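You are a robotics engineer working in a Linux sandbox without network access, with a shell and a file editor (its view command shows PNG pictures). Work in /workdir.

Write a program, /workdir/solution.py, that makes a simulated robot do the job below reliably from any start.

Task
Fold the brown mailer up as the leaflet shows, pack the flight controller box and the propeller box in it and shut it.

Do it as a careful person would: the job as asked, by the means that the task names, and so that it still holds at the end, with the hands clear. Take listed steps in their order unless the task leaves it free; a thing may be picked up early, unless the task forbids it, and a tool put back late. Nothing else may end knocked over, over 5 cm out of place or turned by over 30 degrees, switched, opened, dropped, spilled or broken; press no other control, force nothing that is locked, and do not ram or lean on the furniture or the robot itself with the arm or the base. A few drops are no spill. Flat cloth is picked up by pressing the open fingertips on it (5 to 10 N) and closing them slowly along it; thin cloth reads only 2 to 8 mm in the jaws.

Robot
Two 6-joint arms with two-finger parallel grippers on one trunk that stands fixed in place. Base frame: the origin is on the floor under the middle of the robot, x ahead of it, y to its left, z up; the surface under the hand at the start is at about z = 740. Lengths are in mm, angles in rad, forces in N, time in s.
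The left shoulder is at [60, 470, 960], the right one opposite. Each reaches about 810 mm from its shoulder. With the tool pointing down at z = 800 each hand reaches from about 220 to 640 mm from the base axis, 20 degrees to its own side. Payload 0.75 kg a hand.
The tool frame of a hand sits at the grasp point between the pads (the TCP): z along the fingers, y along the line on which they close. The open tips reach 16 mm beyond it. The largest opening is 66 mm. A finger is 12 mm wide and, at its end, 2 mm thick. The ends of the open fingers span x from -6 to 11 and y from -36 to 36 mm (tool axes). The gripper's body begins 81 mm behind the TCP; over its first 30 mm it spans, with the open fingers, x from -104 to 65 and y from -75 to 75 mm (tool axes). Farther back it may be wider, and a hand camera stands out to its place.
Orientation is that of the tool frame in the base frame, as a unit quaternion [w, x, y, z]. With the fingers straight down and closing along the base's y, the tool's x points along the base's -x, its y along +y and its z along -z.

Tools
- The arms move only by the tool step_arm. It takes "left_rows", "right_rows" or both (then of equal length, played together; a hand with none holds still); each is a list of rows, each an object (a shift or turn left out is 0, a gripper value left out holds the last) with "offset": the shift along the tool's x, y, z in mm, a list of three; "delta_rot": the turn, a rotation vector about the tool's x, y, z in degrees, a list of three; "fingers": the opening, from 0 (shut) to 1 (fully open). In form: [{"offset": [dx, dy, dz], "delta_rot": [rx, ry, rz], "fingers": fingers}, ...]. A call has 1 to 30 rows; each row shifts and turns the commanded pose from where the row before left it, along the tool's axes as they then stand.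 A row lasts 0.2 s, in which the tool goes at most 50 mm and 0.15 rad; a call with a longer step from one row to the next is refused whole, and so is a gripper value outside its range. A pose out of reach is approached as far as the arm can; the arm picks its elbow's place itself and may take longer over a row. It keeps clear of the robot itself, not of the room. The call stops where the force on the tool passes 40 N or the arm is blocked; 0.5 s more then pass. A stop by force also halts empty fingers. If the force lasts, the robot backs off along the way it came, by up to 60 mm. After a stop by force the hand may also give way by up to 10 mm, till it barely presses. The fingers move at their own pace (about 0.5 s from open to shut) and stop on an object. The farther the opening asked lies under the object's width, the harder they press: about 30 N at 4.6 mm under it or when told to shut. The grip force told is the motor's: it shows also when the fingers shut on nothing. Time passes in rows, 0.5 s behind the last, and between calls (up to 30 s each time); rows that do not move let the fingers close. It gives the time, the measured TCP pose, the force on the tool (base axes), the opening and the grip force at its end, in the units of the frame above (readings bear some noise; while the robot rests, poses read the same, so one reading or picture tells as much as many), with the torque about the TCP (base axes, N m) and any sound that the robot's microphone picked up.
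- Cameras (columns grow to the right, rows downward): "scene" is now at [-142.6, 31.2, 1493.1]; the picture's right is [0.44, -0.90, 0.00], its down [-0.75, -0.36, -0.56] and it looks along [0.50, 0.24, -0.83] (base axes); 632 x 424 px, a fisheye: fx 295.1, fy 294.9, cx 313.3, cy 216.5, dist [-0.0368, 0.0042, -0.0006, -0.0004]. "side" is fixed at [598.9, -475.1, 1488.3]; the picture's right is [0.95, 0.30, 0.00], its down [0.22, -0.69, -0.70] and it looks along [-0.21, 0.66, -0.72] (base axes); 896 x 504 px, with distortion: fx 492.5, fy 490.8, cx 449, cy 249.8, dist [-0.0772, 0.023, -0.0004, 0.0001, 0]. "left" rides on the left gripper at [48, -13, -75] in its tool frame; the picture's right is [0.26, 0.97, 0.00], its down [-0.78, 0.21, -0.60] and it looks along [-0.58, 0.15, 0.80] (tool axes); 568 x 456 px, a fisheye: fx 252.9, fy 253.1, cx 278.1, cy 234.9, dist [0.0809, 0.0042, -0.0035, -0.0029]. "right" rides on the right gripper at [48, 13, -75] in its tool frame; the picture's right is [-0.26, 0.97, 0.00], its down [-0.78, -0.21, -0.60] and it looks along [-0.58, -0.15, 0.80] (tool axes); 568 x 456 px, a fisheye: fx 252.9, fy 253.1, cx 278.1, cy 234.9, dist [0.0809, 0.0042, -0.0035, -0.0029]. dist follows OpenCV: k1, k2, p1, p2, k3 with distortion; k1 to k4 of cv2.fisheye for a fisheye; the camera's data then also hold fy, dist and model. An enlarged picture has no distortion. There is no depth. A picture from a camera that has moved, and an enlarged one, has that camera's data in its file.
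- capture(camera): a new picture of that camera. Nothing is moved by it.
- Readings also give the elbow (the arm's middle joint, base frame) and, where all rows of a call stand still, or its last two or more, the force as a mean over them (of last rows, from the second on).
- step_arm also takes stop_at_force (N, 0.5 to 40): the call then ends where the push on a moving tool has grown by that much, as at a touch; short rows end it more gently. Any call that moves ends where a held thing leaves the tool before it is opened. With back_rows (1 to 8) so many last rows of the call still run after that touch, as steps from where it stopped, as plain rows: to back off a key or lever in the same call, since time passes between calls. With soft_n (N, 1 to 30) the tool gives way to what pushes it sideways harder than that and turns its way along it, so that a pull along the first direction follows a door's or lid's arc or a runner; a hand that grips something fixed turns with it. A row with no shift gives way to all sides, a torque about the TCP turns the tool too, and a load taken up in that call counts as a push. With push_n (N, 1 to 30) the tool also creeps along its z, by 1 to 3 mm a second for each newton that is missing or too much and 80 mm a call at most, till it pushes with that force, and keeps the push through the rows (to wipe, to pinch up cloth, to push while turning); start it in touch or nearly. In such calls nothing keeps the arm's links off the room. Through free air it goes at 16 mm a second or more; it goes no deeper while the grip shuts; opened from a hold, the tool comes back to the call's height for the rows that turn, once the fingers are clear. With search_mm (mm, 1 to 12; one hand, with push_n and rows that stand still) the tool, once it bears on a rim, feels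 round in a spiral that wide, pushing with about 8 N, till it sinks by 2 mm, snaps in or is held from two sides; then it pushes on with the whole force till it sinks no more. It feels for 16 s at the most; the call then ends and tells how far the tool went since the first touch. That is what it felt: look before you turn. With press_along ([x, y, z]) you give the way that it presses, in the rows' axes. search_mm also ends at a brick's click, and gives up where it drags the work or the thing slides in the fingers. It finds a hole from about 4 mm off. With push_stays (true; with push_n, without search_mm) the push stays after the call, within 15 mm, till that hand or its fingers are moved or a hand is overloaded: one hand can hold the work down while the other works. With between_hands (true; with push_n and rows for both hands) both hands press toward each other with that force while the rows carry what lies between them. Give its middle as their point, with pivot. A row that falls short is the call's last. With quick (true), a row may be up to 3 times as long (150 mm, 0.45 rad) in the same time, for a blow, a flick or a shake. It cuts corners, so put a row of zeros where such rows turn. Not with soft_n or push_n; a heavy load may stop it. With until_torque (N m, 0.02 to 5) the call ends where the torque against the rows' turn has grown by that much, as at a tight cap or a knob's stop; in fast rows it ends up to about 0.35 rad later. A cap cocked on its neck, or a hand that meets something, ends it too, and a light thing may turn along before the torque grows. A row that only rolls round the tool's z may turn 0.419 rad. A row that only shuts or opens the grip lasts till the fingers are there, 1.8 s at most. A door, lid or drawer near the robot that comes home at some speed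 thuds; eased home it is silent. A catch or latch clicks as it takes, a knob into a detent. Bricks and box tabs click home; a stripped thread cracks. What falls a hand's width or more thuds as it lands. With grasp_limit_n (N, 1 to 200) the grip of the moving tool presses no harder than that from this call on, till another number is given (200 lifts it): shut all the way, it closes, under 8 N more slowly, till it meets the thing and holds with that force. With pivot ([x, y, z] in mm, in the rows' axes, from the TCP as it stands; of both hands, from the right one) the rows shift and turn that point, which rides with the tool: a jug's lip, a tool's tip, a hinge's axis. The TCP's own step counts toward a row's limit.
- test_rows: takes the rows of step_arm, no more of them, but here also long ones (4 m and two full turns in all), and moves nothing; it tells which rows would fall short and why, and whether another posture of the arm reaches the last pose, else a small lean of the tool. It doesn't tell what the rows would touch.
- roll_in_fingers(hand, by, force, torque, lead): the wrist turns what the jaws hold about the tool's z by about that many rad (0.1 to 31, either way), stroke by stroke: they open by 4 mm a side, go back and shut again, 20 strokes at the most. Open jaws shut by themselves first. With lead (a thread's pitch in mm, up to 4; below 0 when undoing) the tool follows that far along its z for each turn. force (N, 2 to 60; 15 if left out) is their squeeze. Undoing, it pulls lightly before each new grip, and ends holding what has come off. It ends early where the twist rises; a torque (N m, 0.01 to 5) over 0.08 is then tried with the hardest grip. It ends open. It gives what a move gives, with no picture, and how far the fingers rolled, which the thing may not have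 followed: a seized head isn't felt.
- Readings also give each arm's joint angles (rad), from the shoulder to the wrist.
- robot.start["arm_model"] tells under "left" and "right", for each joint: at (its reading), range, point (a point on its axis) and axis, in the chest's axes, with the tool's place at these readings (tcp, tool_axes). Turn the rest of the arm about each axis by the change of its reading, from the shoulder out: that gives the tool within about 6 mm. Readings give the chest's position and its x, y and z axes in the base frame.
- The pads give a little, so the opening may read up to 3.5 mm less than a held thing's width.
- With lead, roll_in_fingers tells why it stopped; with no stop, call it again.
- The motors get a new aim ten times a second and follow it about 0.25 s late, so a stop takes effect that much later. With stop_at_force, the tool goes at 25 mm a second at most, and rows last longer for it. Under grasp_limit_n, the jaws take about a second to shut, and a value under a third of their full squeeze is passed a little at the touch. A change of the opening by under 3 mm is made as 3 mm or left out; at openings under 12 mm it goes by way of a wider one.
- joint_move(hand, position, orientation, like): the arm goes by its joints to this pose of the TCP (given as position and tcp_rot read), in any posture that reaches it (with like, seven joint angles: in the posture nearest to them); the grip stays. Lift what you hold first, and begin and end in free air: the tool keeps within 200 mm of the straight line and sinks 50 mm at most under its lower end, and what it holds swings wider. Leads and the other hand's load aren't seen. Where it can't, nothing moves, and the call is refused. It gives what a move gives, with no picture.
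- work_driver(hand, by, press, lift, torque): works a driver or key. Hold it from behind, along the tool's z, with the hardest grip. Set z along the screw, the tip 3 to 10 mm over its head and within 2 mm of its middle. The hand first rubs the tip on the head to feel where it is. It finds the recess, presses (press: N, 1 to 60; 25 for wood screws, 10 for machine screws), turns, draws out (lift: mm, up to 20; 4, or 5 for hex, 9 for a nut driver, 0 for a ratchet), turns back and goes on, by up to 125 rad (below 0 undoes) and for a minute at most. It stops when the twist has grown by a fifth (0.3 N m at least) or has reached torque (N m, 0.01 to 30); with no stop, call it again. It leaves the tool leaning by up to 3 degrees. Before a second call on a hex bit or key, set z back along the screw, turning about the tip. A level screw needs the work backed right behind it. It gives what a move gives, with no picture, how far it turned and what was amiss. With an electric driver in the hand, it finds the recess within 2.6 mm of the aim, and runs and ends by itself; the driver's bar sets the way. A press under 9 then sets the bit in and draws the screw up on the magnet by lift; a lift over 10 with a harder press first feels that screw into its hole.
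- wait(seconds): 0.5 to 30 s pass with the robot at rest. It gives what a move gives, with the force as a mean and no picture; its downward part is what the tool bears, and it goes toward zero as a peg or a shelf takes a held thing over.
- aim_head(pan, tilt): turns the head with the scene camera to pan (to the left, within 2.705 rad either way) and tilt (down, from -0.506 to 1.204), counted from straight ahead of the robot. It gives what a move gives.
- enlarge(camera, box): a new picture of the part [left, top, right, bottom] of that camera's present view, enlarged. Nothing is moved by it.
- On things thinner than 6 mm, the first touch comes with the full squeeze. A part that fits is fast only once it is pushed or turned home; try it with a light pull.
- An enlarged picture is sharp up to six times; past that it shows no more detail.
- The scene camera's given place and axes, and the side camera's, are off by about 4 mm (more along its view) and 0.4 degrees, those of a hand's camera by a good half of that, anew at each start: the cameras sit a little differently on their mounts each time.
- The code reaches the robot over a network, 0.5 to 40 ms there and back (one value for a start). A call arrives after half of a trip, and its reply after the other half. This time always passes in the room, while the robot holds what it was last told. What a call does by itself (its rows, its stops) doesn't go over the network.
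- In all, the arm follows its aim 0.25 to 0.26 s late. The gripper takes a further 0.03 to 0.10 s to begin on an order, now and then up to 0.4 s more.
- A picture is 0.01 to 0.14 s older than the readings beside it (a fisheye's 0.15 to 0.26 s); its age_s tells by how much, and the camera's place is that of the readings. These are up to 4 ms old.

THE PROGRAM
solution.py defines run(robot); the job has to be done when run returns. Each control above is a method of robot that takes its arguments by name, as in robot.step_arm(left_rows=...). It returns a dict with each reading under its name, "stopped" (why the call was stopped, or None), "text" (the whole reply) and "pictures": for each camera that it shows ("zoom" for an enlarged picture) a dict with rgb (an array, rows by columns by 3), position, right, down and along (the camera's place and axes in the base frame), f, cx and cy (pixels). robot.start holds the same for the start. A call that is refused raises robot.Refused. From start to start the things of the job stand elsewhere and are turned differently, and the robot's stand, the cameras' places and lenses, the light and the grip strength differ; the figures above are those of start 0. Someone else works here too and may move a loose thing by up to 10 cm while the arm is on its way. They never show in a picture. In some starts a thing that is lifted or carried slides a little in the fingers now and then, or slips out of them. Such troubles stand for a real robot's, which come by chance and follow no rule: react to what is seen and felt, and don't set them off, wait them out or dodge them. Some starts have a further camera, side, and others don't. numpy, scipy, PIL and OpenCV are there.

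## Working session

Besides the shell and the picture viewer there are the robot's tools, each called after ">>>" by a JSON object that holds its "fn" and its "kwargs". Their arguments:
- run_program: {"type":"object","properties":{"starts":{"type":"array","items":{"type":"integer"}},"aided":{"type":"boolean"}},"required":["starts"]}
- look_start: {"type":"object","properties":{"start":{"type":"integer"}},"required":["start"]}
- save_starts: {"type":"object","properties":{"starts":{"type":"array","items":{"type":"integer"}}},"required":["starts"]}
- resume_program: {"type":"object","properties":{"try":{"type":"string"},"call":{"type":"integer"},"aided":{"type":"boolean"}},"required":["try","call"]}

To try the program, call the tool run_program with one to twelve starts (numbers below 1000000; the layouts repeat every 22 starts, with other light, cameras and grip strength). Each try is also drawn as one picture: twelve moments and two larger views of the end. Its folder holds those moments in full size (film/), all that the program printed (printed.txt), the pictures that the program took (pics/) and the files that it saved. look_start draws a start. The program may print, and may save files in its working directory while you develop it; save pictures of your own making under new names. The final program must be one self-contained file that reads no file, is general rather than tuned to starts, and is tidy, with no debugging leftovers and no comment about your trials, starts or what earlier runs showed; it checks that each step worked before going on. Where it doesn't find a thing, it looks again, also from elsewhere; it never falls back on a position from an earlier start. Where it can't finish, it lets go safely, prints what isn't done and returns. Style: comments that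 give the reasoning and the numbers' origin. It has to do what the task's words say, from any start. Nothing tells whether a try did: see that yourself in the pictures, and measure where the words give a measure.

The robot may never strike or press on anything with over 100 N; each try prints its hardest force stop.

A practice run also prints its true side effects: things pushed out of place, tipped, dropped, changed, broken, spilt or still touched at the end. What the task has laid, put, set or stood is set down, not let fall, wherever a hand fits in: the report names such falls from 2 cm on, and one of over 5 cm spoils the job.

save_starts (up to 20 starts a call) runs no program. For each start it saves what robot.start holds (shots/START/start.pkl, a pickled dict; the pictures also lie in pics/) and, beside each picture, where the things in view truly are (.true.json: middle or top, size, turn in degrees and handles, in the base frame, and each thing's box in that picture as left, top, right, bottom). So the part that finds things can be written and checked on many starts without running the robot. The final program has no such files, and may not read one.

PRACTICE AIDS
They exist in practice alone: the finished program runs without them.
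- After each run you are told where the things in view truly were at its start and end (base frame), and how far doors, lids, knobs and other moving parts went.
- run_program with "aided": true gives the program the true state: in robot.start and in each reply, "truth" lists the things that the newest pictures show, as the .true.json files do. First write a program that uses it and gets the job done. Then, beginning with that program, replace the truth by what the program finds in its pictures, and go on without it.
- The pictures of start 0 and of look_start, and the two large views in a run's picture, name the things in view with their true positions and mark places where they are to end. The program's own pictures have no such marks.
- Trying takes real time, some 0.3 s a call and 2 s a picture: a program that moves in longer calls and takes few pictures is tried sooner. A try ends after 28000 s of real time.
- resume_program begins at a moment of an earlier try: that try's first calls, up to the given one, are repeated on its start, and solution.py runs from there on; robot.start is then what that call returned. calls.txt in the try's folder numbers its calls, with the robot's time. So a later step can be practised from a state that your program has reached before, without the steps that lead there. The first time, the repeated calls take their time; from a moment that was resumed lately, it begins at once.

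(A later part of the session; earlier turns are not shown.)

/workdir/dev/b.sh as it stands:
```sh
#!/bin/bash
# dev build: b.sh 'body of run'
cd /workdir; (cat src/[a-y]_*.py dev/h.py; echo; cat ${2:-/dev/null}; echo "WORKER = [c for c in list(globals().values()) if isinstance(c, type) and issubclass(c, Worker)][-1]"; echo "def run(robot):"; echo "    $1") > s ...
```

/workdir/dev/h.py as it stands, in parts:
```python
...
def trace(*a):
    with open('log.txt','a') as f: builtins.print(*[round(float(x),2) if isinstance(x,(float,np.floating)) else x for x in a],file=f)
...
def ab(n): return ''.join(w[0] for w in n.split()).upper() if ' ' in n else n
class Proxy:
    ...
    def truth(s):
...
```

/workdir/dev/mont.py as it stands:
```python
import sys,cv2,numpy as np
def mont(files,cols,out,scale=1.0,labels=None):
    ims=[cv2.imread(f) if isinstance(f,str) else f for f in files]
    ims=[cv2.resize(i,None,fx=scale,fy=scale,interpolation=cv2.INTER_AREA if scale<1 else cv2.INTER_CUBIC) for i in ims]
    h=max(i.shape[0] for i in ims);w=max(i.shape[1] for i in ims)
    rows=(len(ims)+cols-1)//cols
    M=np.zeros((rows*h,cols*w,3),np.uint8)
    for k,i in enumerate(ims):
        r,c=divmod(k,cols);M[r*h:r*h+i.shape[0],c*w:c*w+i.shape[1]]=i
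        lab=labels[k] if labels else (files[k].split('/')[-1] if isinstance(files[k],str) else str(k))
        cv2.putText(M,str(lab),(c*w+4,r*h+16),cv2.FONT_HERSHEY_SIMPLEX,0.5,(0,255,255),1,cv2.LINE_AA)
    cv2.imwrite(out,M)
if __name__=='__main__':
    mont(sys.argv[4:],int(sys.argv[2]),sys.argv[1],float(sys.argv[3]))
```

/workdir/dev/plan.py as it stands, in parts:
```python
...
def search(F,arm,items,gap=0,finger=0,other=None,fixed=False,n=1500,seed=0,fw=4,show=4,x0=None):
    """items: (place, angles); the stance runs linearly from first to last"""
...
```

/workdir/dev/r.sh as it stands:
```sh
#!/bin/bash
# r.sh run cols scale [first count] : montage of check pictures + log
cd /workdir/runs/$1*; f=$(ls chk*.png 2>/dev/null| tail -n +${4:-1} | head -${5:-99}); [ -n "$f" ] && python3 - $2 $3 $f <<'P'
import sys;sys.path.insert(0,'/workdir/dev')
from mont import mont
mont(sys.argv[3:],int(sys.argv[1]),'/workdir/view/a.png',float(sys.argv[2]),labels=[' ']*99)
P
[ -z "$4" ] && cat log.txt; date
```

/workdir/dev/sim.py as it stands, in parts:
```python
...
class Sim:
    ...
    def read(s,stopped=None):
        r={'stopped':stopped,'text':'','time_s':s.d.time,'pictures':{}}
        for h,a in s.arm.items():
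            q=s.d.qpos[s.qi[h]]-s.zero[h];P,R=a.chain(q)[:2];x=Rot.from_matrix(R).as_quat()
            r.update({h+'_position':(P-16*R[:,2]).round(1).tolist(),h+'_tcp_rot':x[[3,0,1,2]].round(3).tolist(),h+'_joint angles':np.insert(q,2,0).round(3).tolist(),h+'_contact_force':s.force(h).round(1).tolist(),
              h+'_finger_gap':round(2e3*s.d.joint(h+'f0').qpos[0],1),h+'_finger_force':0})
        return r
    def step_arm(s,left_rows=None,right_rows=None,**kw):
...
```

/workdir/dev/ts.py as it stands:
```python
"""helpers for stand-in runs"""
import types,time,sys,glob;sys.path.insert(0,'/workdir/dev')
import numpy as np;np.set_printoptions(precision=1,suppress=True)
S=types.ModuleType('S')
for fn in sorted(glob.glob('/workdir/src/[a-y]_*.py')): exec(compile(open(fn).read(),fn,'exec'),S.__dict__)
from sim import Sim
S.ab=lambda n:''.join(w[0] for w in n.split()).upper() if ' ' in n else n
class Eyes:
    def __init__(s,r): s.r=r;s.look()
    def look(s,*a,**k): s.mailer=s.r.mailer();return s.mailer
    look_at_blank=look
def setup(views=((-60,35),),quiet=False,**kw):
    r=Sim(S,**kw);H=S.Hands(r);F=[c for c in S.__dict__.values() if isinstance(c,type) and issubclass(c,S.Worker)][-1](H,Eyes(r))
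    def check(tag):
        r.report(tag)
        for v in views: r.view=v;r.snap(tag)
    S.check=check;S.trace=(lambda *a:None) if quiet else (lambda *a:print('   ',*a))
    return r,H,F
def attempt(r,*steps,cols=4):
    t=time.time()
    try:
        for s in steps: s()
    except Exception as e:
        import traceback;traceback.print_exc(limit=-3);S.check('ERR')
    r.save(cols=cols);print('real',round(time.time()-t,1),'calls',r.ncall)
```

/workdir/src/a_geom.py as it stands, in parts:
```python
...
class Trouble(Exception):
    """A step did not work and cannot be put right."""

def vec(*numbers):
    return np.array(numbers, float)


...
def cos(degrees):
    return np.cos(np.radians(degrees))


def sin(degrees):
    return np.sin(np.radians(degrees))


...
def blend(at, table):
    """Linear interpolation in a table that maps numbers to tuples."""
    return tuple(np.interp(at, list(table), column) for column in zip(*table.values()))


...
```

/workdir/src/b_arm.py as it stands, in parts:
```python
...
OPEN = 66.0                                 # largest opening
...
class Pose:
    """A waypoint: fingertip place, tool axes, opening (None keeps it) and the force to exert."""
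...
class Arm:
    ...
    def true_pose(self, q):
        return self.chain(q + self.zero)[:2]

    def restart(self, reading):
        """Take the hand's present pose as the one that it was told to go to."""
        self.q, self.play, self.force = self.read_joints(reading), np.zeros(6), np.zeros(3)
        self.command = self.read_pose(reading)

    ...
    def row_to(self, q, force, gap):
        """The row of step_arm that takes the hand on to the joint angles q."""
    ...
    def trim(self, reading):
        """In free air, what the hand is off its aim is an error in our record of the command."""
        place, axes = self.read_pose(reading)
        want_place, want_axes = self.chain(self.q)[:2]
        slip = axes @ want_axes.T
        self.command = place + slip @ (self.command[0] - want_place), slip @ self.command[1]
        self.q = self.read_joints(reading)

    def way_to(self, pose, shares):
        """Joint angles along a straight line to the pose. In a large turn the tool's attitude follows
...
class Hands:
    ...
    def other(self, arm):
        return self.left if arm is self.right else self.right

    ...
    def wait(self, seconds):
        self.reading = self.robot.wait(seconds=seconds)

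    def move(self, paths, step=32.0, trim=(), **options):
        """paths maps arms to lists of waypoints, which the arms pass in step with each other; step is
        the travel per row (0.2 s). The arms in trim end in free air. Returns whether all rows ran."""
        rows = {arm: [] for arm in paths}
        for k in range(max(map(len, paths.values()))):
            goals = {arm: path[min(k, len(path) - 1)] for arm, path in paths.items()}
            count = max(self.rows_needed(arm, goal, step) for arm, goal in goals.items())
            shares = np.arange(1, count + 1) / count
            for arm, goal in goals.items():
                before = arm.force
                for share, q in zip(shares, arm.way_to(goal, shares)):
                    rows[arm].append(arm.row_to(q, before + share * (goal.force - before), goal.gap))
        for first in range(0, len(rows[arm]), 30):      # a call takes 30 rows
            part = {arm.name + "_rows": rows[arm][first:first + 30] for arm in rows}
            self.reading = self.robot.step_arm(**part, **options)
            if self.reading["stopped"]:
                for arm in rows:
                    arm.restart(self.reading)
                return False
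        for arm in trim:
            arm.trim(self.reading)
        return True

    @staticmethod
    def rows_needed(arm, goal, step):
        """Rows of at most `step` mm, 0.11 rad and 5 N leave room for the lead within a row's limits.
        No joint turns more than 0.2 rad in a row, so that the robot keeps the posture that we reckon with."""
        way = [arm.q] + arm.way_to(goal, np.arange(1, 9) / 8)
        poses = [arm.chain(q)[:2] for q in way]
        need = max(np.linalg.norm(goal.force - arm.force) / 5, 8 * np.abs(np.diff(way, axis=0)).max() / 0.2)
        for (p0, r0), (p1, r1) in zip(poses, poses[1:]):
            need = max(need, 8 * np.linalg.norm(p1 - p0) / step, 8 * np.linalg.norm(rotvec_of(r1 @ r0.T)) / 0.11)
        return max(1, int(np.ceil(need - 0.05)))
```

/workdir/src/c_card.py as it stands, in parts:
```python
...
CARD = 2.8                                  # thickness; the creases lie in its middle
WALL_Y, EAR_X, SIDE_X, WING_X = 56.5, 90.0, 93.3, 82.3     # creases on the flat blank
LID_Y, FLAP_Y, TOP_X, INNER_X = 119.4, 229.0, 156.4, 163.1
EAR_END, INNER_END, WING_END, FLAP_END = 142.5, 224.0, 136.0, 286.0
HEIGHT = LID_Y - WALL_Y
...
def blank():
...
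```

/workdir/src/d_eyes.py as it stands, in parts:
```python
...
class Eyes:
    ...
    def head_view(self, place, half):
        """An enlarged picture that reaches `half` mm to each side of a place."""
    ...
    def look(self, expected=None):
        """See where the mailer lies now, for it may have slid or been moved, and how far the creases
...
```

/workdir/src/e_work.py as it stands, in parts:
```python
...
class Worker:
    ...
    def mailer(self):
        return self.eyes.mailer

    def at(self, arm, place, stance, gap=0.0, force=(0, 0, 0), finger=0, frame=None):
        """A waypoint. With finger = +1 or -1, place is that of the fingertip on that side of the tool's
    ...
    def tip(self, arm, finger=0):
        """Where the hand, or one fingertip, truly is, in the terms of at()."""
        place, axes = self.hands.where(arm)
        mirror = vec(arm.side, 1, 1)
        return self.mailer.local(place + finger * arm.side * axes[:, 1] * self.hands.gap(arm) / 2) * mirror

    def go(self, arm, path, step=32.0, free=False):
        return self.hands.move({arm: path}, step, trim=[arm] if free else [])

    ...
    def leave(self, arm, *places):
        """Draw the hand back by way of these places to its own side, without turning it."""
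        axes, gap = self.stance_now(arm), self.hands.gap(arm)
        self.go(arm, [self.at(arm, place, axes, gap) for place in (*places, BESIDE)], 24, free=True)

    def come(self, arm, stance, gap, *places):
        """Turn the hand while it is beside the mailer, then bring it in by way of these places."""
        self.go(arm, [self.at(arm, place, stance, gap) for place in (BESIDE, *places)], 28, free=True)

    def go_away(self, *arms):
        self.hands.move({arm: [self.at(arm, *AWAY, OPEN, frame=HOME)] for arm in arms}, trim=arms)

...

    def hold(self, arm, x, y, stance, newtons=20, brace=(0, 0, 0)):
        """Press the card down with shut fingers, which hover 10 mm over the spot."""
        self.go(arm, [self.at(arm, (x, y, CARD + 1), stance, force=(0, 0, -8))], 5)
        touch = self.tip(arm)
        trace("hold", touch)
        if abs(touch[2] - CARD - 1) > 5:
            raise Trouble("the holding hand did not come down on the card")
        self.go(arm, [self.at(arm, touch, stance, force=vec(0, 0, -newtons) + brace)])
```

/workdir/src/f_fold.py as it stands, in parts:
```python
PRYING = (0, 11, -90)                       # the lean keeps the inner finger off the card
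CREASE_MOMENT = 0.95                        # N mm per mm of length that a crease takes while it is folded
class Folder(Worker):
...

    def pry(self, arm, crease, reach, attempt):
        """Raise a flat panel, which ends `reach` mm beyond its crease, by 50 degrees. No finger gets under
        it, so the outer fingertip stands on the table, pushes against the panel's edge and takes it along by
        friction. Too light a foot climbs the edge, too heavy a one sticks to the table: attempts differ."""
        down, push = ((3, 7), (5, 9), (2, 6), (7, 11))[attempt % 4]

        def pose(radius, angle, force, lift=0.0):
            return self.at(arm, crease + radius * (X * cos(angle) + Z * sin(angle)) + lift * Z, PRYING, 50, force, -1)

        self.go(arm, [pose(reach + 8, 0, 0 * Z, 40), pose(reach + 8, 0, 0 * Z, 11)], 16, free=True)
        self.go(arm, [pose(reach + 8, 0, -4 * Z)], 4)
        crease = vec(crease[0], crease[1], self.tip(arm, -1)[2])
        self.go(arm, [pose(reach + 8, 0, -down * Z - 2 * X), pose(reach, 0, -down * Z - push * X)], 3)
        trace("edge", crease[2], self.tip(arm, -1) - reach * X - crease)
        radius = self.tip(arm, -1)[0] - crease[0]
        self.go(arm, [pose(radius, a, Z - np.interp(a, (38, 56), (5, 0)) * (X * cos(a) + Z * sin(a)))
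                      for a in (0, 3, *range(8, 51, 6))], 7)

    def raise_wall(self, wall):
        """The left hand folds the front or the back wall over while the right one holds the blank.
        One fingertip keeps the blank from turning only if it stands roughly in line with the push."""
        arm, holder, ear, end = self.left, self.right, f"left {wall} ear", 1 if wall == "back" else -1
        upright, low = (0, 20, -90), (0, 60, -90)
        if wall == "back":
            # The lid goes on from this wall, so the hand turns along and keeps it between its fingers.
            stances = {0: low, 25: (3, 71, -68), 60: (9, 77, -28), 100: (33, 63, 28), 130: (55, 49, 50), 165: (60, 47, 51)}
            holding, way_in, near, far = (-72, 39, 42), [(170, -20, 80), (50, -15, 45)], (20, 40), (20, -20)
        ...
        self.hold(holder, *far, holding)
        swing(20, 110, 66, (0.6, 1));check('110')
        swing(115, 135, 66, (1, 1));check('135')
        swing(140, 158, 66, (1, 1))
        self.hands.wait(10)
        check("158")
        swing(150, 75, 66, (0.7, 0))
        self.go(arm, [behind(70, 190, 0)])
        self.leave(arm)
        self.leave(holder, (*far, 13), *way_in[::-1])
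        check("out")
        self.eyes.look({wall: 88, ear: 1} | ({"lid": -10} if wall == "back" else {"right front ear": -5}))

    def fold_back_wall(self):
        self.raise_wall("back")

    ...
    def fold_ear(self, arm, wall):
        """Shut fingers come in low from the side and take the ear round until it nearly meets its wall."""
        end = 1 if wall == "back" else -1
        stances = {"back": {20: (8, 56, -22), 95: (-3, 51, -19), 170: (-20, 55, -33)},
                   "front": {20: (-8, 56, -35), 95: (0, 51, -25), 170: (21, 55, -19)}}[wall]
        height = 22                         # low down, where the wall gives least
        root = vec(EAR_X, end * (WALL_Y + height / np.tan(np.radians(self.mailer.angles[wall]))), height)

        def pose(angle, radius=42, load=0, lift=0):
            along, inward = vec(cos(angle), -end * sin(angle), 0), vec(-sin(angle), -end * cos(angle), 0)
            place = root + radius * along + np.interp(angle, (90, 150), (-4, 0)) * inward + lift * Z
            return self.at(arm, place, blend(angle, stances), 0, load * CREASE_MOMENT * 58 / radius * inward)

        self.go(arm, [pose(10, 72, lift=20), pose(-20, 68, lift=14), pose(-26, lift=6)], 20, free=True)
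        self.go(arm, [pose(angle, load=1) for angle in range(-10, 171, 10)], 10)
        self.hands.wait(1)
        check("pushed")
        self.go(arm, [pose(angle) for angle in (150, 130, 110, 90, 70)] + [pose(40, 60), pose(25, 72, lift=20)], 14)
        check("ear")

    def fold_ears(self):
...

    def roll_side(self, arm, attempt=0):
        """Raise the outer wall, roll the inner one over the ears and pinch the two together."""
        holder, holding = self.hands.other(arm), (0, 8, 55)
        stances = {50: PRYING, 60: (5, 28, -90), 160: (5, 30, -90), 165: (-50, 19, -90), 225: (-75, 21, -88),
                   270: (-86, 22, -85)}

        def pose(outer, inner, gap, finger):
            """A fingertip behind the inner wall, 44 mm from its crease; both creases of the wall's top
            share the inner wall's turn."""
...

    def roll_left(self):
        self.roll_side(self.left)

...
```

>>> {"fn": "resume_program", "kwargs": {"try": "035_start7", "call": 181, "aided": true}}

```text
start 7: the program ran to its end; ended at 438 s after 53 calls; force stops 0; side effects: none; picture: runs/038_start7/film.png
truly, at the start (base frame, mm): brown mailer middle [339.0, 153.0, 741.0], turned -92.0 degrees; flight controller box middle [507.0, -133.0, 749.0], turned 0.0 degrees; brown mailer inside top [343.0, 153.0, 743.0], turned -92.0 degrees; propeller box middle [360.0, 479.0, 749.0], turned 1.0 degrees; brown mailer right wall top middle [333.0, -7.0, 741.0], turned to 0.0 degrees (shut 90.0, open 0.0); brown mailer right inner wall middle [331.0, -41.0, 741.0], turned to 0.0 degrees (shut 90.0, open 0.0); brown mailer right outer wall middle [334.0, 28.0, 741.0], turned to -0.0 degrees (shut 90.0, open 0.0); brown mailer left inner wall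 middle [347.0, 347.0, 741.0], turned to 0.0 degrees (shut 90.0, open 0.0); brown mailer right back ear middle [421.0, 35.0, 741.0], turned to 0.0 degrees (shut 90.0, open 0.0); brown mailer left wall top middle [346.0, 313.0, 741.0], turned to 0.0 degrees (shut 90.0, open 0.0); brown mailer right front ear middle [248.0, 42.0, 741.0], turned to -0.0 degrees (shut 90.0, open 0.0); brown mailer left outer wall middle [344.0, 278.0, 741.0], turned to -0.0 degrees (shut 90.0, open 0.0); brown mailer left back ear middle [431.0, 264.0, 741.0], turned to 0.0 degrees (shut 90.0, open 0.0); brown mailer right lid wing middle [510.0, 41.0, 741.0], turned to 0.0 degrees (shut 90.0, open 0.0); brown mailer left front ear middle [257.0, 272.0, 741.0], turned to -0.0 degrees (shut 90.0, open 0.0); brown mailer back wall middle [427.0, 150.0, 741.0], turned to -0.0 degrees (shut 90.0, open 0.0)
truly, at the end (base frame, mm): brown mailer middle [377.0, 73.0, 741.0], turned -93.0 degrees; flight controller box middle [507.0, -133.0, 749.0], turned 0.0 degrees; brown mailer inside top [381.0, 73.0, 743.0], turned -93.0 degrees; propeller box middle [360.0, 479.0, 749.0], turned 1.0 degrees; brown mailer right wall top middle [370.0, -60.0, 794.0], turned to 27.4 degrees (shut 90.0, open 0.0); brown mailer right inner wall middle [371.0, -36.0, 817.0], turned to 63.1 degrees (shut 90.0, open 0.0); brown mailer left inner wall middle [387.0, 265.0, 754.0], turned to 12.3 degrees (shut 90.0, open 0.0); brown mailer right outer wall middle [371.0, -39.0, 766.0], turned to 51.5 degrees (shut 90.0, open 0.0); small white pack middle [378.0, -243.0, 749.0], turned -86.0 degrees; brown mailer left wall top middle [385.0, 233.0, 743.0], turned to 8.5 degrees (shut 90.0, open 0.0); brown mailer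 left lid wing middle [492.0, 173.0, 847.0], turned to -0.6 degrees (shut 90.0, open 0.0); small blue pack middle [298.0, -243.0, 749.0], turned -88.0 degrees; brown mailer right front ear middle [330.0, -15.0, 778.0], turned to 88.2 degrees (shut 90.0, open 0.0); brown mailer right lid wing middle [481.0, -38.0, 847.0], turned to 0.1 degrees (shut 90.0, open 0.0); brown mailer right back ear middle [419.0, -20.0, 780.0], turned to 88.1 degrees (shut 90.0, open 0.0); brown mailer left outer wall middle [383.0, 198.0, 742.0], turned to 0.4 degrees (shut 90.0, open 0.0)
truly, parts that move: brown mailer right wall top turns from 90 (shut) to 0 (open) degrees: 0 at the start, 0 to 42.6 on the way, 27.4 at the end; brown mailer right inner wall turns from 90 (shut) to 0 (open) degrees: 0 at the start, 0 to 110.2 on the way, 63.1 at the end; brown mailer right outer wall turns from 90 (shut) to 0 (open) degrees: -0 at the start, -0 to 95 on the way, 51.5 at the end; brown mailer left inner wall turns from 90 (shut) to 0 (open) degrees: 0 at the start, 0 to 15.2 on the way, 12.3 at the end; brown mailer right back ear turns from 90 (shut) to 0 (open) degrees: 0 at the start, 0 to 102 on the way, 88.1 at the end; brown mailer left wall top turns from 90 (shut) to 0 (open) degrees: 0 at the start, 0 to 23.8 on the way, 8.5 at the end; brown mailer right front ear turns from 90 (shut) to 0 (open) degrees: -0 at the start, -0 to 104.7 on the way, 88.2 at the end; brown mailer left outer wall turns from 90 (shut) to 0 (open) degrees: -0 at the start, -0 to 2.5 on the way, 0.4 at the end
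```

```bash
cd /workdir; dev/r.sh 038 8 0.45 | cut -c1-230
```

```text
look 0.71 [375.2  90.2] -93.9 front=67 back=64 lid=-3 LFE=95 LBE=95 RFE=95 RBE=93
== stage lk call 182 t0 real 3
hold [ 42.9 -12.8   2. ]
edge 0.6 [-1.  -2.3  0.1]
[pried] M[377.0, 84.0, 741.0] y-94.0 t0 LI=15 RFE=95 LT=24 front=69 RBE=94 LO=2 back=62 LFE=95 LBE=93  | l [182 -1 51] e[ 7 -1 -2] F[ 6 -3 -1] g51 | r [ 43 -12  2] e[1 0 0] F[-2 3 19] g0
[90] M[379.0, 82.0, 741.0] y-95.0 t0 RFE=95 front=69 RBE=94 back=62 LFE=95 LBE=93  | l [ 39 -3 116] e[-2 -3 -1] F[ 3 -5 0] g50 | r [ 46 -12  2] e[ 3 1 -0] F[-0 1 20] g0
[swapped] M[379.0, 82.0, 741.0] y-95.0 t0 RFE=95 LFE=95 front=69 RBE=94 LBE=93 back=62 LT=8 LI=12  | l [74 -2 73] e[-0 -3 -4] F[-4 3 -2] g55 | r [ 46 -12  2] e[ 3 1 -0] F[-1 1 20] g0
[140] M[379.0, 82.0, 741.0] y-95.0 t0 LFE=95 RFE=95 LBE=93 front=69 RBE=94 LT=8 back=62 LI=12  | l [83 3 29] e[ 7 2 -4] F[-0 0 2] g39 | r [ 46 -12  2] e[ 3 1 -0] F[-0 0 19] g0
[170] M[379.0, 82.0, 741.0] y-95.0 t0 LFE=90 RFE=95 LBE=93 LT=8 front=69 RBE=94 back=62 LI=12  | l [95 4 19] e[ 8 3 -2] F[-0 -0 1] g19 | r [ 46 -12  2] e[ 3 1 -0] F[ 0 2 20] g0
[pinch] M[379.0, 82.0, 741.0] y-95.0 t0 LFE=87 RFE=95 LBE=93 front=69 LT=8 RBE=94 back=62 LI=12  | l [89 1 19] e[-1 1 -1] F[-2 1 2] g2 | r [ 46 -12  2] e[ 3 1 -0] F[-0 0 19] g0
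[open] M[379.0, 82.0, 741.0] y-95.0 t0 LFE=87 RFE=95 LBE=93 front=69 LT=8 RBE=94 back=62 LI=12  | l [90 0 19] e[ 0 0 -1] F[-0 -1 1] g30 | r [ 46 -12  2] e[ 3 1 -0] F[-0 1 20] g0
[rolled] M[379.0, 81.0, 741.0] y-95.0 t0 LI=12 LT=8 LFE=87 RBE=94  | l [235  1 119] e[ 0 -1 -0] F[-3 4 -1] g30 | r [236  1 122] e[0 0 0] F[-5 4 -1] g0
== stage roll_left call 207 t386 real 59
look 0.59 [377.1  87.1] -95.3 front=67 back=65 lid=-3 LFE=92 LBE=95 RFE=95 RBE=91
== stage lk call 208 t386 real 62
hold [ 43.1 -12.5   4.1]
edge -0.67 [-1.4 -5.3 -0.1]
[pried] M[379.0, 82.0, 741.0] y-95.0 t0 RI=21 LFE=87 RT=22 front=69 LBE=93 RO=3 back=62 RFE=95 RBE=94 LT=8  | l [ 44 -12  4] e[ 1 0 -0] F[-1 0 20] g0 | r [178 -0 51] e[ 3 -0 -1] F[ 4 -2 -2] g50
[90] M[379.0, 82.0, 741.0] y-95.0 t0 RI=14 LFE=87 front=70 RT=18 LBE=93 back=62 RO=93 RFE=99 RBE=97 LT=8  | l [ 44 -12  4] e[ 1 0 -0] F[ 0 1 21] g0 | r [ 41  0 116] e[-0 -0 -1] F[ 7 -2 0] g50
[swapped] M[379.0, 82.0, 741.0] y-95.0 t0 RI=22 RT=43 LFE=87 RO=94 front=70 RFE=104 LBE=93 RBE=101 back=62 LT=8  | l [ 44 -12  4] e[ 1 0 -0] F[-0 0 20] g0 | r [70 -2 81] e[-4 -3 4] F[-6 2 1] g55
  STOP call 224 stopped in row 10 (right hand): the held thing left the tool; the commanded pose is now the measured one
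[140] M[379.0, 82.0, 741.0] y-95.0 t0 RI=104 RT=29 RO=90 RFE=92 LFE=87 RBE=91 front=71 LBE=93 back=62 LT=8  | l [ 44 -12  4] e[1 0 0] F[ 2 -0 4] g0 | r [74 -0 39] e[0 0 0] F[ 3 -1 2] g40
[170] M[381.0, 83.0, 741.0] y-93.0 t0 RI=110 RT=28 RO=89 RFE=89 LFE=87 RBE=89 front=71 LBE=93 back=63 LT=8  | l [ 44 -12  4] e[1 0 0] F[ 0 -0 0] g0 | r [76 5 40] e[-11  4 18] F[-4 0 7] g33
[pinch] M[381.0, 81.0, 741.0] y-93.0 t0 RI=110 RT=29 RO=89 RFE=89 LFE=87 RBE=89 front=71 LBE=93 back=63 LT=8  | l [ 44 -12  4] e[1 0 0] F[ 1 -1 0] g0 | r [78 5 40] e[-12  5 20] F[-0 1 8] g33
[open] M[381.0, 81.0, 741.0] y-93.0 t0 RI=110 RT=29 RO=89 RFE=89 LFE=87 RBE=89 front=71 LBE=93 back=63 LT=8  | l [ 44 -12  4] e[1 0 0] F[ 1 -1 0] g0 | r [78 5 40] e[-12  5 20] F[1 0 8] g33
[rolled] M[377.0, 73.0, 741.0] y-93.0 t0 RT=27 RI=63 LI=12 RO=52 LT=8 RFE=88 RBE=88  | l [227  5 134] e[0 0 0] F[-1 1 -2] g0 | r [232  1 127] e[ 1 -0 -0] F[-4 2 -2] g34
== stage roll_right call 234 t438 real 133
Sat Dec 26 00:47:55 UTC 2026
```

View /workdir/view/a.png

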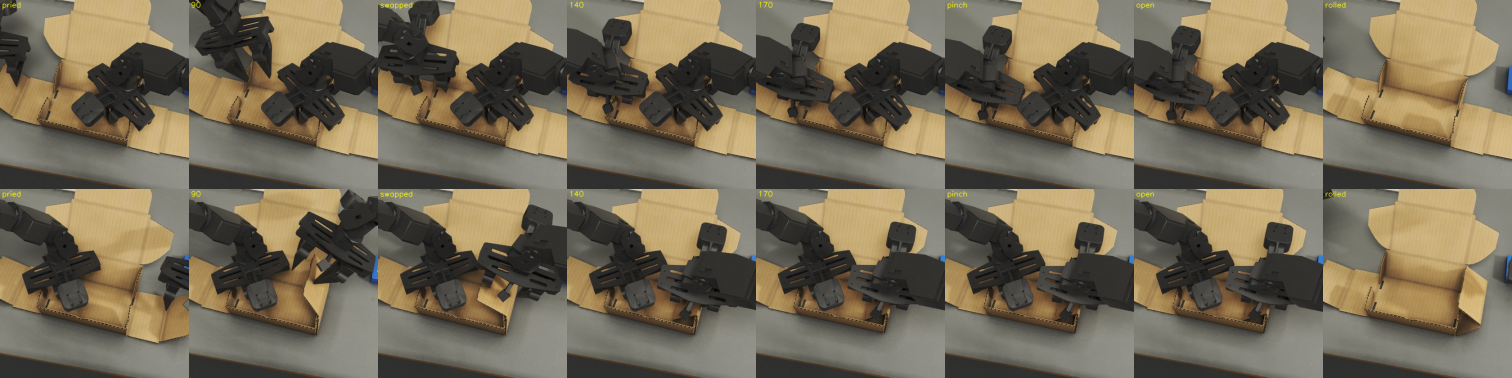

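```bash
cd /workdir; cat > /tmp/x.py <<'E'
def ex():
    F=D.F;arm,holder=F.left,F.right
    D.E.look({'front':69,'back':62})
    beside=(0,20,-90);F.come(holder,beside,0,(180,0,35),(140,0,13));F.hold(holder,140,0,beside,17)
    def A(tag): 
        D.E.head_view(D.E.mailer.origin+30*Z,150);a=D.r.truth()[1];trace(tag,{ab(k):v for k,v in a.items() if k in('front','back','lid','left front ear','left back ear')},F.tip(arm))
    st=(0,10,90)
    def P(w,side,z=50): return F.at(arm,vec(30,-WALL_Y-z/np.tan(np.radians(w))-side*3.4,z),st,0)
    def up(w,side): p=P(w,side,50);p.place+=35*Z;return p
    F.come(arm,st,0,(150,-90,100));F.go(arm,[up(55,1),P(55,1)],16,free=True)
    for w,dw in((80,0),(93,0),(93,15),(100,5)):
        F.go(arm,[P(w,1)],6)
        if dw: D.H.wait(dw)
        A(f'in {w}');F.go(arm,[P(58,1)],6);A('  free')
    F.go(arm,[up(58,1),up(115,-1),P(115,-1)],16,free=True)
    for w in(76,68,60,45):
        F.go(arm,[P(w,-1)],6);A(f'out {w}');F.go(arm,[P(112,-1)],6);A('  free')
    F.go(arm,[up(112,-1),up(40,1),P(40,1,40)],16,free=True)
    F.go(arm,[P(93,1)],6);A('in 93');F.go(arm,[P(58,1)],6);A('  free');D.H.wait(20);A('  later')
E
dev/b.sh "Dev(robot,1500,'/workdir/runs/035_start7/st_fold_ears.pkl').do(ex)" /tmp/x.py
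```

```text
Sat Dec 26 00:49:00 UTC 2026
```

>>> {"fn": "resume_program", "kwargs": {"try": "035_start7", "call": 181, "aided": true}}

```text
start 7: the program ran to its end; ended at 444 s after 49 calls; force stops 0; side effects: mailer right side is still touched; picture: runs/039_start7/film.png
truly, at the start (base frame, mm): brown mailer middle [339.0, 153.0, 741.0], turned -92.0 degrees; flight controller box middle [507.0, -133.0, 749.0], turned 0.0 degrees; brown mailer inside top [343.0, 153.0, 743.0], turned -92.0 degrees; propeller box middle [360.0, 479.0, 749.0], turned 1.0 degrees; brown mailer right wall top middle [333.0, -7.0, 741.0], turned to 0.0 degrees (shut 90.0, open 0.0); brown mailer right inner wall middle [331.0, -41.0, 741.0], turned to 0.0 degrees (shut 90.0, open 0.0); brown mailer right outer wall middle [334.0, 28.0, 741.0], turned to -0.0 degrees (shut 90.0, open 0.0); brown mailer left inner wall middle [347.0, 347.0, 741.0], turned to 0.0 degrees (shut 90.0, open 0.0); brown mailer right back ear middle [421.0, 35.0, 741.0], turned to 0.0 degrees (shut 90.0, open 0.0); brown mailer left wall top middle [346.0, 313.0, 741.0], turned to 0.0 degrees (shut 90.0, open 0.0); brown mailer right front ear middle [248.0, 42.0, 741.0], turned to -0.0 degrees (shut 90.0, open 0.0); brown mailer left outer wall middle [344.0, 278.0, 741.0], turned to -0.0 degrees (shut 90.0, open 0.0); brown mailer left back ear middle [431.0, 264.0, 741.0], turned to 0.0 degrees (shut 90.0, open 0.0); brown mailer right lid wing middle [510.0, 41.0, 741.0], turned to 0.0 degrees (shut 90.0, open 0.0); brown mailer left front ear middle [257.0, 272.0, 741.0], turned to -0.0 degrees (shut 90.0, open 0.0); brown mailer back wall middle [427.0, 150.0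, 741.0], turned to -0.0 degrees (shut 90.0, open 0.0)
truly, at the end (base frame, mm): brown mailer middle [398.0, 78.0, 741.0], turned -102.0 degrees; flight controller box middle [507.0, -133.0, 749.0], turned 0.0 degrees; brown mailer inside top [402.0, 77.0, 743.0], turned -102.0 degrees; propeller box middle [360.0, 479.0, 749.0], turned 1.0 degrees; brown mailer right wall top middle [366.0, -79.0, 741.0], turned to 1.1 degrees (shut 90.0, open 0.0); brown mailer right outer wall middle [373.0, -45.0, 741.0], turned to -0.1 degrees (shut 90.0, open 0.0); brown mailer right inner wall middle [359.0, -112.0, 742.0], turned to -0.0 degrees (shut 90.0, open 0.0); brown mailer right front ear middle [347.0, -1.0, 773.0], turned to 94.8 degrees (shut 90.0, open 0.0); brown mailer front wall middle [340.0, 90.0, 773.0], turned to 85.9 degrees (shut 90.0, open 0.0); brown mailer right back ear middle [428.0, -18.0, 780.0], turned to 94.0 degrees (shut 90.0, open 0.0); brown mailer left front ear middle [383.0, 171.0, 773.0], turned to 94.7 degrees (shut 90.0, open 0.0); brown mailer right lid wing middle [486.0, -48.0, 846.0], turned to 0.1 degrees (shut 90.0, open 0.0); brown mailer back wall middle [468.0, 64.0, 770.0], turned to 62.1 degrees (shut 90.0, open 0.0); brown mailer left outer wall middle [423.0, 200.0, 742.0], turned to 0.2 degrees (shut 90.0, open 0.0); small white pack middle [378.0, -243.0, 749.0], turned -86.0 degrees; brown mailer left back ear middle [463.0, 155.0, 780.0], turned to 93.2 degrees (shut 90.0, open 0.0)
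truly, parts that move: brown mailer right wall top turns from 90 (shut) to 0 (open) degrees: 0 at the start, 0 to 1.1 on the way, 1.1 at the end; brown mailer right inner wall turns from 90 (shut) to 0 (open) degrees: 0 at the start, 0 to 0 on the way, -0 at the end; brown mailer right outer wall turns from 90 (shut) to 0 (open) degrees: -0 at the start, -0.1 to -0 on the way, -0.1 at the end; brown mailer left inner wall turns from 90 (shut) to 0 (open) degrees: 0 at the start, 0 to 0.1 on the way, 0.1 at the end; brown mailer right back ear turns from 90 (shut) to 0 (open) degrees: 0 at the start, 0 to 94.1 on the way, 94 at the end; brown mailer left wall top turns from 90 (shut) to 0 (open) degrees: 0 at the start, 0 to 0.9 on the way, 0.7 at the end; brown mailer right front ear turns from 90 (shut) to 0 (open) degrees: -0 at the start, -0 to 94.9 on the way, 94.8 at the end; brown mailer left outer wall turns from 90 (shut) to 0 (open) degrees: -0 at the start, -0 to 0.2 on the way, 0.2 at the end
```

```bash
cd /workdir; dev/r.sh 039 8 0.45 | cut -c1-230
```

```text
look 0.71 [375.2  90.2] -93.9 front=67 back=64 lid=-3 LFE=95 LBE=95 RFE=95 RBE=93
hold [143.6  -2.4   1.6]
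in 80 {'front': 85.2, 'LFE': 94.8, 'LBE': 93.3, 'back': 62.0} [ 28.2 -72.1  49.3]
  free {'front': 85.2, 'LFE': 94.8, 'LBE': 93.3, 'back': 62.0} [ 30.8 -92.6  47.4]
in 93 {'front': 92.4, 'LFE': 94.8, 'LBE': 93.3, 'back': 62.0} [ 28.6 -63.7  48.3]
  free {'front': 85.9, 'LFE': 94.8, 'LBE': 93.3, 'back': 62.0} [ 29.9 -92.9  48.4]
in 93 {'front': 92.4, 'LFE': 94.8, 'LBE': 93.3, 'back': 62.0} [ 28.3 -61.9  48.1]
  free {'front': 85.9, 'LFE': 94.8, 'LBE': 93.3, 'back': 62.0} [ 29.3 -91.6  47.1]
in 100 {'front': 92.4, 'LFE': 94.8, 'LBE': 93.3, 'back': 62.0} [ 27.9 -57.7  47.4]
  free {'front': 85.9, 'LFE': 94.8, 'LBE': 93.3, 'back': 62.0} [ 29.9 -91.5  48.6]
out 76 {'front': 67.0, 'LFE': 94.8, 'LBE': 93.3, 'back': 62.0} [ 31.1 -62.7  49.9]
  free {'front': 68.8, 'LFE': 94.8, 'LBE': 93.2, 'back': 62.0} [ 30.3 -32.8  50.4]
out 68 {'front': 60.3, 'LFE': 94.8, 'LBE': 93.2, 'back': 62.0} [ 30.5 -69.8  50.1]
  free {'front': 68.8, 'LFE': 94.8, 'LBE': 93.2, 'back': 62.0} [ 29.4 -34.2  50.3]
out 60 {'front': 52.4, 'LFE': 94.8, 'LBE': 93.2, 'back': 62.0} [ 31.2 -79.4  50.3]
  free {'front': 68.8, 'LFE': 94.8, 'LBE': 93.2, 'back': 62.0} [ 30.6 -32.8  50.4]
out 45 {'front': 67.7, 'LFE': 94.8, 'back': 62.0, 'LBE': 93.2} [  30.6 -101.8   49.6]
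  free {'front': 92.5, 'LFE': 94.8, 'LBE': 93.2, 'back': 62.1} [ 30.5 -39.5  50.3]
in 93 {'front': 85.9, 'LFE': 94.8, 'LBE': 93.2, 'back': 62.1} [ 30.1 -57.   49.8]
  free {'front': 85.9, 'LFE': 94.7, 'back': 62.1, 'LBE': 93.2} [ 29.9 -90.5  49. ]
  later {'front': 85.9, 'LFE': 94.7, 'back': 62.1, 'LBE': 93.2} [ 29.7 -91.8  50.3]
== stage ex call 230 t444 real 142
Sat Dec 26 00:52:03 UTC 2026
```

```bash
cd /workdir; grep -h "SHORT\|STOP" runs/*/log.txt | sed 's/call [0-9]*//; s/[0-9.]\+/N/g' | cut -c1-330 | sort | uniq -c | sort -rn | head -20; grep -h "SHORT" runs/*/log.txt | head -3 | cut -c1-400
```

```text
      4   SHORT  ["right hand out of reach, approached as far as the arm can: row N (row N: the arm would meet the robot's body; short by N mm and N rad)"]
      2   STOP  stopped in row N (right hand): the force on the tool passed its limit at N N (the readings are from after the stop); the commanded pose is now the measured one
      2   STOP  stopped in row N (left hand): the force on the tool passed its limit at N N (the readings are from after the stop); the commanded pose is now the measured one
      1   STOP  stopped in row N (right hand): the held thing left the tool; the commanded pose is now the measured one
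      1   STOP  stopped in row N (right hand): the force on the tool passed its limit at N N (the readings are from after the stop) (hand on the other arm); the commanded pose is now the measured one
      1   SHORT  ["left hand out of reach, approached as far as the arm can: row N (row N: the arm would meet the robot's body; short by N mm and N rad)"]
  SHORT call 68 ["right hand out of reach, approached as far as the arm can: row 27 (row 27: the arm would meet the robot's body; short by 4.0 mm and 0.0 rad)"]
  SHORT call 69 ["right hand out of reach, approached as far as the arm can: row 7 (row 7: the arm would meet the robot's body; short by 5.0 mm and 0.0 rad)"]
  SHORT call 93 ["right hand out of reach, approached as far as the arm can: row 2 (row 2: the arm would meet the robot's body; short by 4.0 mm and 0.0 rad)"]
```

```bash
cd /workdir; cp -r src bak/src_0055; python3 - <<'E'
s=open('src/b_arm.py').read()
a=s.index('    def move(self');b=s.index('    @staticmethod\n    def rows_needed')
s=s[:a]+'''    def move(self, paths, step=32.0, trim=(), again=3, **options):
        """paths maps arms to lists of waypoints, which the arms pass in step with each other; step is
        the travel per row (0.2 s). The arms in trim end in free air."""
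        rows, heading_for = {arm: [] for arm in paths}, []
        for k in range(max(map(len, paths.values()))):
            goals = {arm: path[min(k, len(path) - 1)] for arm, path in paths.items()}
            count = max(self.rows_needed(arm, goal, step) for arm, goal in goals.items())
            shares = np.arange(1, count + 1) / count
            heading_for += [k] * count
            for arm, goal in goals.items():
                before = arm.force
                for share, q in zip(shares, arm.way_to(goal, shares)):
                    rows[arm].append(arm.row_to(q, before + share * (goal.force - before), goal.gap))
        for first in range(0, len(heading_for), 30):    # a call takes 30 rows
            part = {arm.name + "_rows": rows[arm][first:first + 30] for arm in rows}
            self.reading = self.robot.step_arm(**part, **options)
            why = self.reading["stopped"]
            if why:
                # After a stop, both arms are told to stay where they are, so a holding hand goes slack.
                holding = {arm: [Pose(*arm.true_pose(arm.q), force=arm.force)]
                           for arm in (self.left, self.right) if arm not in paths and arm.force.any()}
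                self.left.restart(self.reading)
                self.right.restart(self.reading)
                if "left the tool" not in why or not again:
                    raise Snag(why)
                # Card that merely passes between the fingers is taken for a thing that was let slip.
                if holding:
                    self.move(holding)
                k = heading_for[min(first + int(re.search(r"row (\\d+)", why)[1]), len(heading_for)) - 1]
                rest = {arm: path[min(k, len(path) - 1):] for arm, path in paths.items()}
                return self.move(rest, step, trim, again - 1, **options)
        for arm in trim:
            arm.trim(self.reading)

'''+s[b:]
open('src/b_arm.py','w').write(s)
s=open('src/a_geom.py').read()
s=s.replace("import numpy as np","import re\n\nimport numpy as np")
s=s.replace('''def vec(''','''class Snag(Trouble):
    """A step did not work this time. The hands draw back, and it is tried again."""


def vec(''',1)
open('src/a_geom.py','w').write(s)

s=open('src/f_fold.py').read()
s=s.replace("def pry(self, arm, crease, reach, attempt):","def pry(self, arm, crease, reach, degrees, attempt):").replace(", by 50 degrees. No",". No")
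s=s.replace('''np.interp(a, (38, 56), (5, 0)) * (X * cos(a) + Z * sin(a)))
                      for a in (0, 3, *range(8, 51, 6))], 7)
''','''np.interp(degrees - a, (-6, 12), (0, 5)) * (X * cos(a) + Z * sin(a)))
                      for a in (0, 3, *np.linspace(8, degrees, 8))], 7)
        self.go(arm, [pose(reach + 22, a, 0 * Z) for a in (degrees - 5, 25)], 16, free=True)
''')
a=s.index('    def raise_wall');b=s.index('    def fold_back_wall')
s=s[:a]+'''    def raise_wall(self, wall, attempt=0):
        """The left hand folds the front or the back wall over while the right one holds the blank.
        One fingertip keeps the blank from turning only if it stands roughly in line with the push."""
        arm, holder, end, low = self.left, self.right, 1 if wall == "back" else -1, (0, 60, -90)
        if wall == "back":
            # The lid goes on from this wall, so the hand turns along and keeps it between its fingers.
            stances = {0: low, 25: (3, 71, -68), 60: (9, 77, -28), 100: (33, 63, 28), 130: (55, 49, 50), 165: (60, 47, 51)}
            holding, way_in, near, far = (-72, 39, 42), [(170, -20, 80), (50, -15, 45)], (70, 145), (20, -20)
            handle, crease, reach = "left wing", vec(WING_X, 176, 0), WING_END - WING_X
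        else:
            stances = {0: low, 30: (-12, 64, -125), 60: (-22, 58, -158), 125: (-25, 56, -160), 160: (-26, 51, -161)}
            holding, way_in, near, far = (-40, 12, 85), [(170, -20, 100), (40, -20, 90)], (25, -22), (25, 24)
            handle, crease, reach = "left front ear", vec(EAR_X, -76, 0), EAR_END - EAR_X

        def behind(angle, x, radius, load):
            """The lower finger behind the wall. Past 134 degrees the ears' roots bear on the base."""
            along, inward = vec(0, end * cos(angle), sin(angle)), vec(0, -end * sin(angle), cos(angle))
            place = vec(x, end * WALL_Y, 0) + radius * along + np.interp(angle, (0, 45), (2, -2)) * inward
            gap = OPEN if wall == "back" else np.interp(angle, (100, 130), (OPEN, 30))
            force = CREASE_MOMENT * 180 / radius * inward - np.interp(angle, (125, 158), (0, 13)) * Z
            return self.at(arm, place, blend(angle, stances), gap, load * force, finger=-1)

        def swing(start, stop, x, loads, radius=53):
            count = int(abs(stop - start) / 9) + 2
            self.go(arm, [behind(angle, x, radius, load) for angle, load
                          in zip(np.linspace(start, stop, count), np.linspace(*loads, count))], 12)

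        def step_back():
            self.go(holder, [self.at(holder, (*spot, 16), holding) for spot in (near, far)], 16, free=True)
            self.hold(holder, *far, holding)

        self.come(holder, holding, 0, *way_in, (*near, 13))
        self.hold(holder, *near, holding)
        self.come(arm, PRYING, 50)
        for attempt in range(5):
            self.pry(arm, crease, reach, 50, attempt)
            self.go(arm, [self.at(arm, (180, crease[1], 40), PRYING, 50, finger=-1)], 20, free=True)
            self.eyes.look({handle: 15})
            if self.mailer.angles[handle] > 10:
                break
        else:
            raise Trouble(f"the {wall} wall cannot be pried off the table")
        # The lower finger slips under the pried panel like a spatula. It would wedge under the wall, so
        # it first lifts the wall by that panel, and goes further in once the wall stays ajar.
        if wall == "back":
            step_back()
            self.go(arm, [self.at(arm, (160, 180, 14), low, OPEN, finger=-1)], 20, free=True)
            self.go(arm, [self.at(arm, (x, 180, 5), low, OPEN, finger=-1) for x in (145, 108)], 8)
            swing(6, 96, 108, (1, 1), 123)
            check("96")
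            swing(85, 40, 110, (0.5, 0), 123)
            self.go(arm, [behind(36, 165, 123, 0), behind(36, 165, 53, 0), behind(36, 66, 53, 0)], 16, free=True)
            check("behind")
            swing(45, 110, 66, (0.6, 1))
        else:
            self.go(arm, [self.at(arm, (160, -100, 14), low, OPEN, finger=-1)], 20, free=True)
            self.go(arm, [self.at(arm, place, low, OPEN, finger=-1)
                          for place in ((150, -100, 5), (125, -104, 5), (100, -107, 6), (76, -108, 7))], 8)
            swing(10, 75, 79, (1, 1))
            check("75")
            swing(65, 15, 82, (0.5, 0))
            self.go(arm, [behind(12, 66, 53, 0)], 8, free=True)
            step_back()
            swing(20, 110, 66, (0.6, 1))
        check('110')
        swing(115, 158, 66, (1, 1))
        self.hands.wait(10)
        check("158")
        swing(150, 75, 66, (0.7, 0))
        self.go(arm, [behind(70, 190, 53, 0)])
        self.leave(arm)
        self.leave(holder, (*far, 13), *way_in[::-1])
        self.eyes.look({wall: 88, handle: 1} | ({"lid": -10} if wall == "back" else {"right front ear": -5}))

'''+s[b:]
s=s.replace('''            self.leave(arm)
            self.leave(holder, (143, 0, 15), (180, 0, 35))
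        self.eyes.look({"front": 72, "back": 68} |''','''            self.leave(arm)
            if arm is self.right:
                self.stand_walls(arm)
            self.leave(holder, (143, 0, 15), (180, 0, 35))
        self.eyes.look({"front": 86, "back": 86} |''')
s=s.replace('''        check("pushed")\n''','').replace('''        check("ear")\n''','')
a=s.index('    def roll_side');b=s.index('    def roll_left')
s=s[:a]+'''    def stand_walls(self, arm):
        """A worked crease stays anywhere within 17 degrees, and folding the ears has pushed the walls to
        the outer end of that range. There the ears would stand in the way of the side walls' tops."""
        def pose(place, stance):
            return self.at(arm, place, stance, 0, force=(0, 0, 0))

        stance = (18, 56, -20)
        self.come(arm, stance, 0, (165, 135, 105))
        lid = self.mailer.angles["lid"]
        self.go(arm, [pose(vec(120, WALL_Y + 3, 0) + HEIGHT * vec(0, cos(a), sin(a)) + 66 * vec(0, cos(a + lid), sin(a + lid)), stance)
                      for a in (54, 70, 82, 91, 91, 80)] + [pose((165, 85, 125), stance)], 10)
        self.leave(arm)
        self.come(arm, PRYING, 0, (110, -92, 90))
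        self.go(arm, [pose((60, y, z), PRYING) for y, z in ((-92, 80), (-92, 48), (-59, 48), (-59, 48), (-72, 48), (-75, 90))], 10)
        self.leave(arm, (150, -60, 110))

    def roll_side(self, arm, attempt=0):
        """Raise the outer wall, roll the inner one over the ears and pinch the two together."""
        holder, holding = self.hands.other(arm), (0, 8, 55)
        stances = {20: (5, 40, -90), 100: (5, 33, -90), 160: (5, 30, -90), 165: (-50, 19, -90), 225: (-75, 21, -88),
                   270: (-86, 22, -85)}
        self.come(holder, holding, 0, (170, -15, 100), (40, -15, 90), (40, -10, 13))
        self.hold(holder, 40, -10, holding, 17)
        self.come(arm, PRYING, 50)
        self.pry(arm, vec((TOP_X + INNER_X) / 2, 0, 0), INNER_END - (TOP_X + INNER_X) / 2, 62, attempt)
        check("pried")
        raised, rolled = 0, 22

        def pose(angle, gap, finger, radius=44, load=1):
            """A fingertip behind the inner wall, which has turned by this angle in all."""
            outer = np.clip(angle - max(rolled, 35), raised, 90)
            place = vec(SIDE_X, 0, CARD / 2)
            for length, toward in ((HEIGHT, outer), (INNER_X - TOP_X, (outer + angle) / 2), (radius, angle), (2, angle - 90)):
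                place += length * vec(cos(toward), 0, sin(toward))
            force = load * (1.2 if outer < 90 else CREASE_MOMENT * 108 / radius) * vec(-sin(angle), 0, cos(angle))
            return self.at(arm, place, blend(angle, stances), min(OPEN, SIDE_X + 3 - place[0]) if gap is None else gap,
                           force, finger)

        start = raised + rolled - 14
        self.go(arm, [pose(start, 50, -1, 85, 0)], 20, free=True)
        self.go(arm, [pose(start, 50, -1, 52, 0)] + [pose(angle, 50, -1) for angle in np.linspace(start + 8, 160, 15)], 8)
        check("160")
        # The inner finger takes over, so that the outer one can come down behind the outer wall.
        self.go(arm, [pose(160, gap, -1) for gap in (25, 0, 0)] + [pose(165, gap, 1) for gap in (0, 15, 30, 45, 55, 55)], 8)
        self.go(arm, [pose(angle, None, 1) for angle in range(180, 231, 10)], 6)
        check("230")
        self.go(arm, [pose(angle, None, 1) for angle in range(240, 261, 5)], 4)
        check("260")
        pinch = vec(EAR_X, 0, 20)
        self.go(arm, [self.at(arm, pinch, stances[270], gap) for gap in (13, 9, 0, 0, 0, 0, 0)])
        check("pinch")
        self.go(arm, [self.at(arm, pinch, stances[270], 30)] * 3)
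        self.leave(arm, pinch + vec(0, -10, 70), (150, -20, 110))
        self.leave(holder, (40, -10, 15), (40, -15, 90), (170, -15, 100))
        check("rolled")
        self.eyes.look({f"{arm.name} {part}": 90 for part in ("outer", "top", "inner")})

'''+s[b:]
open('src/f_fold.py','w').write(s)
s=open('src/e_work.py').read()
s=s.replace("newtons=20","newtons=18")
open('src/e_work.py','w').write(s)
E
cat > dev/t5.py <<'E'
from ts import *
import sys
r,H,F=setup(quiet=True,pose=(372,90,-90),fixed=False,views=((-50,40),))
F.go_away(*F.arms)
attempt(r,F.fold_back_wall,cols=6)
E
cd dev; timeout 900 python3 t5.py 2>&1 | cut -c1-260
```

```text
[96] t41 M(365,92,-88) tilt0 back=3/6 LW=31/31
      hits right f~lid 19.5, left f~table 17.1, left f~left wing 7.9, right f~base 60.0
      NEAR right d405~plate 0
[behind] t48 M(365,93,-88) tilt0 back=3/6 LW=31/31
      hits right f~base 14.3
      NEAR right d405~plate 0
[110] t53 M(365,93,-88) tilt0 back=3/6 LW=31/31
      hits right f~base 12.5
      NEAR right d405~plate 0
[158] t64 M(365,92,-88) tilt0 back=3/6 LW=31/31
      hits right f~base 12.3, left f~base 3.3
      NEAR right d405~plate 0
real 21.7 calls 27
```

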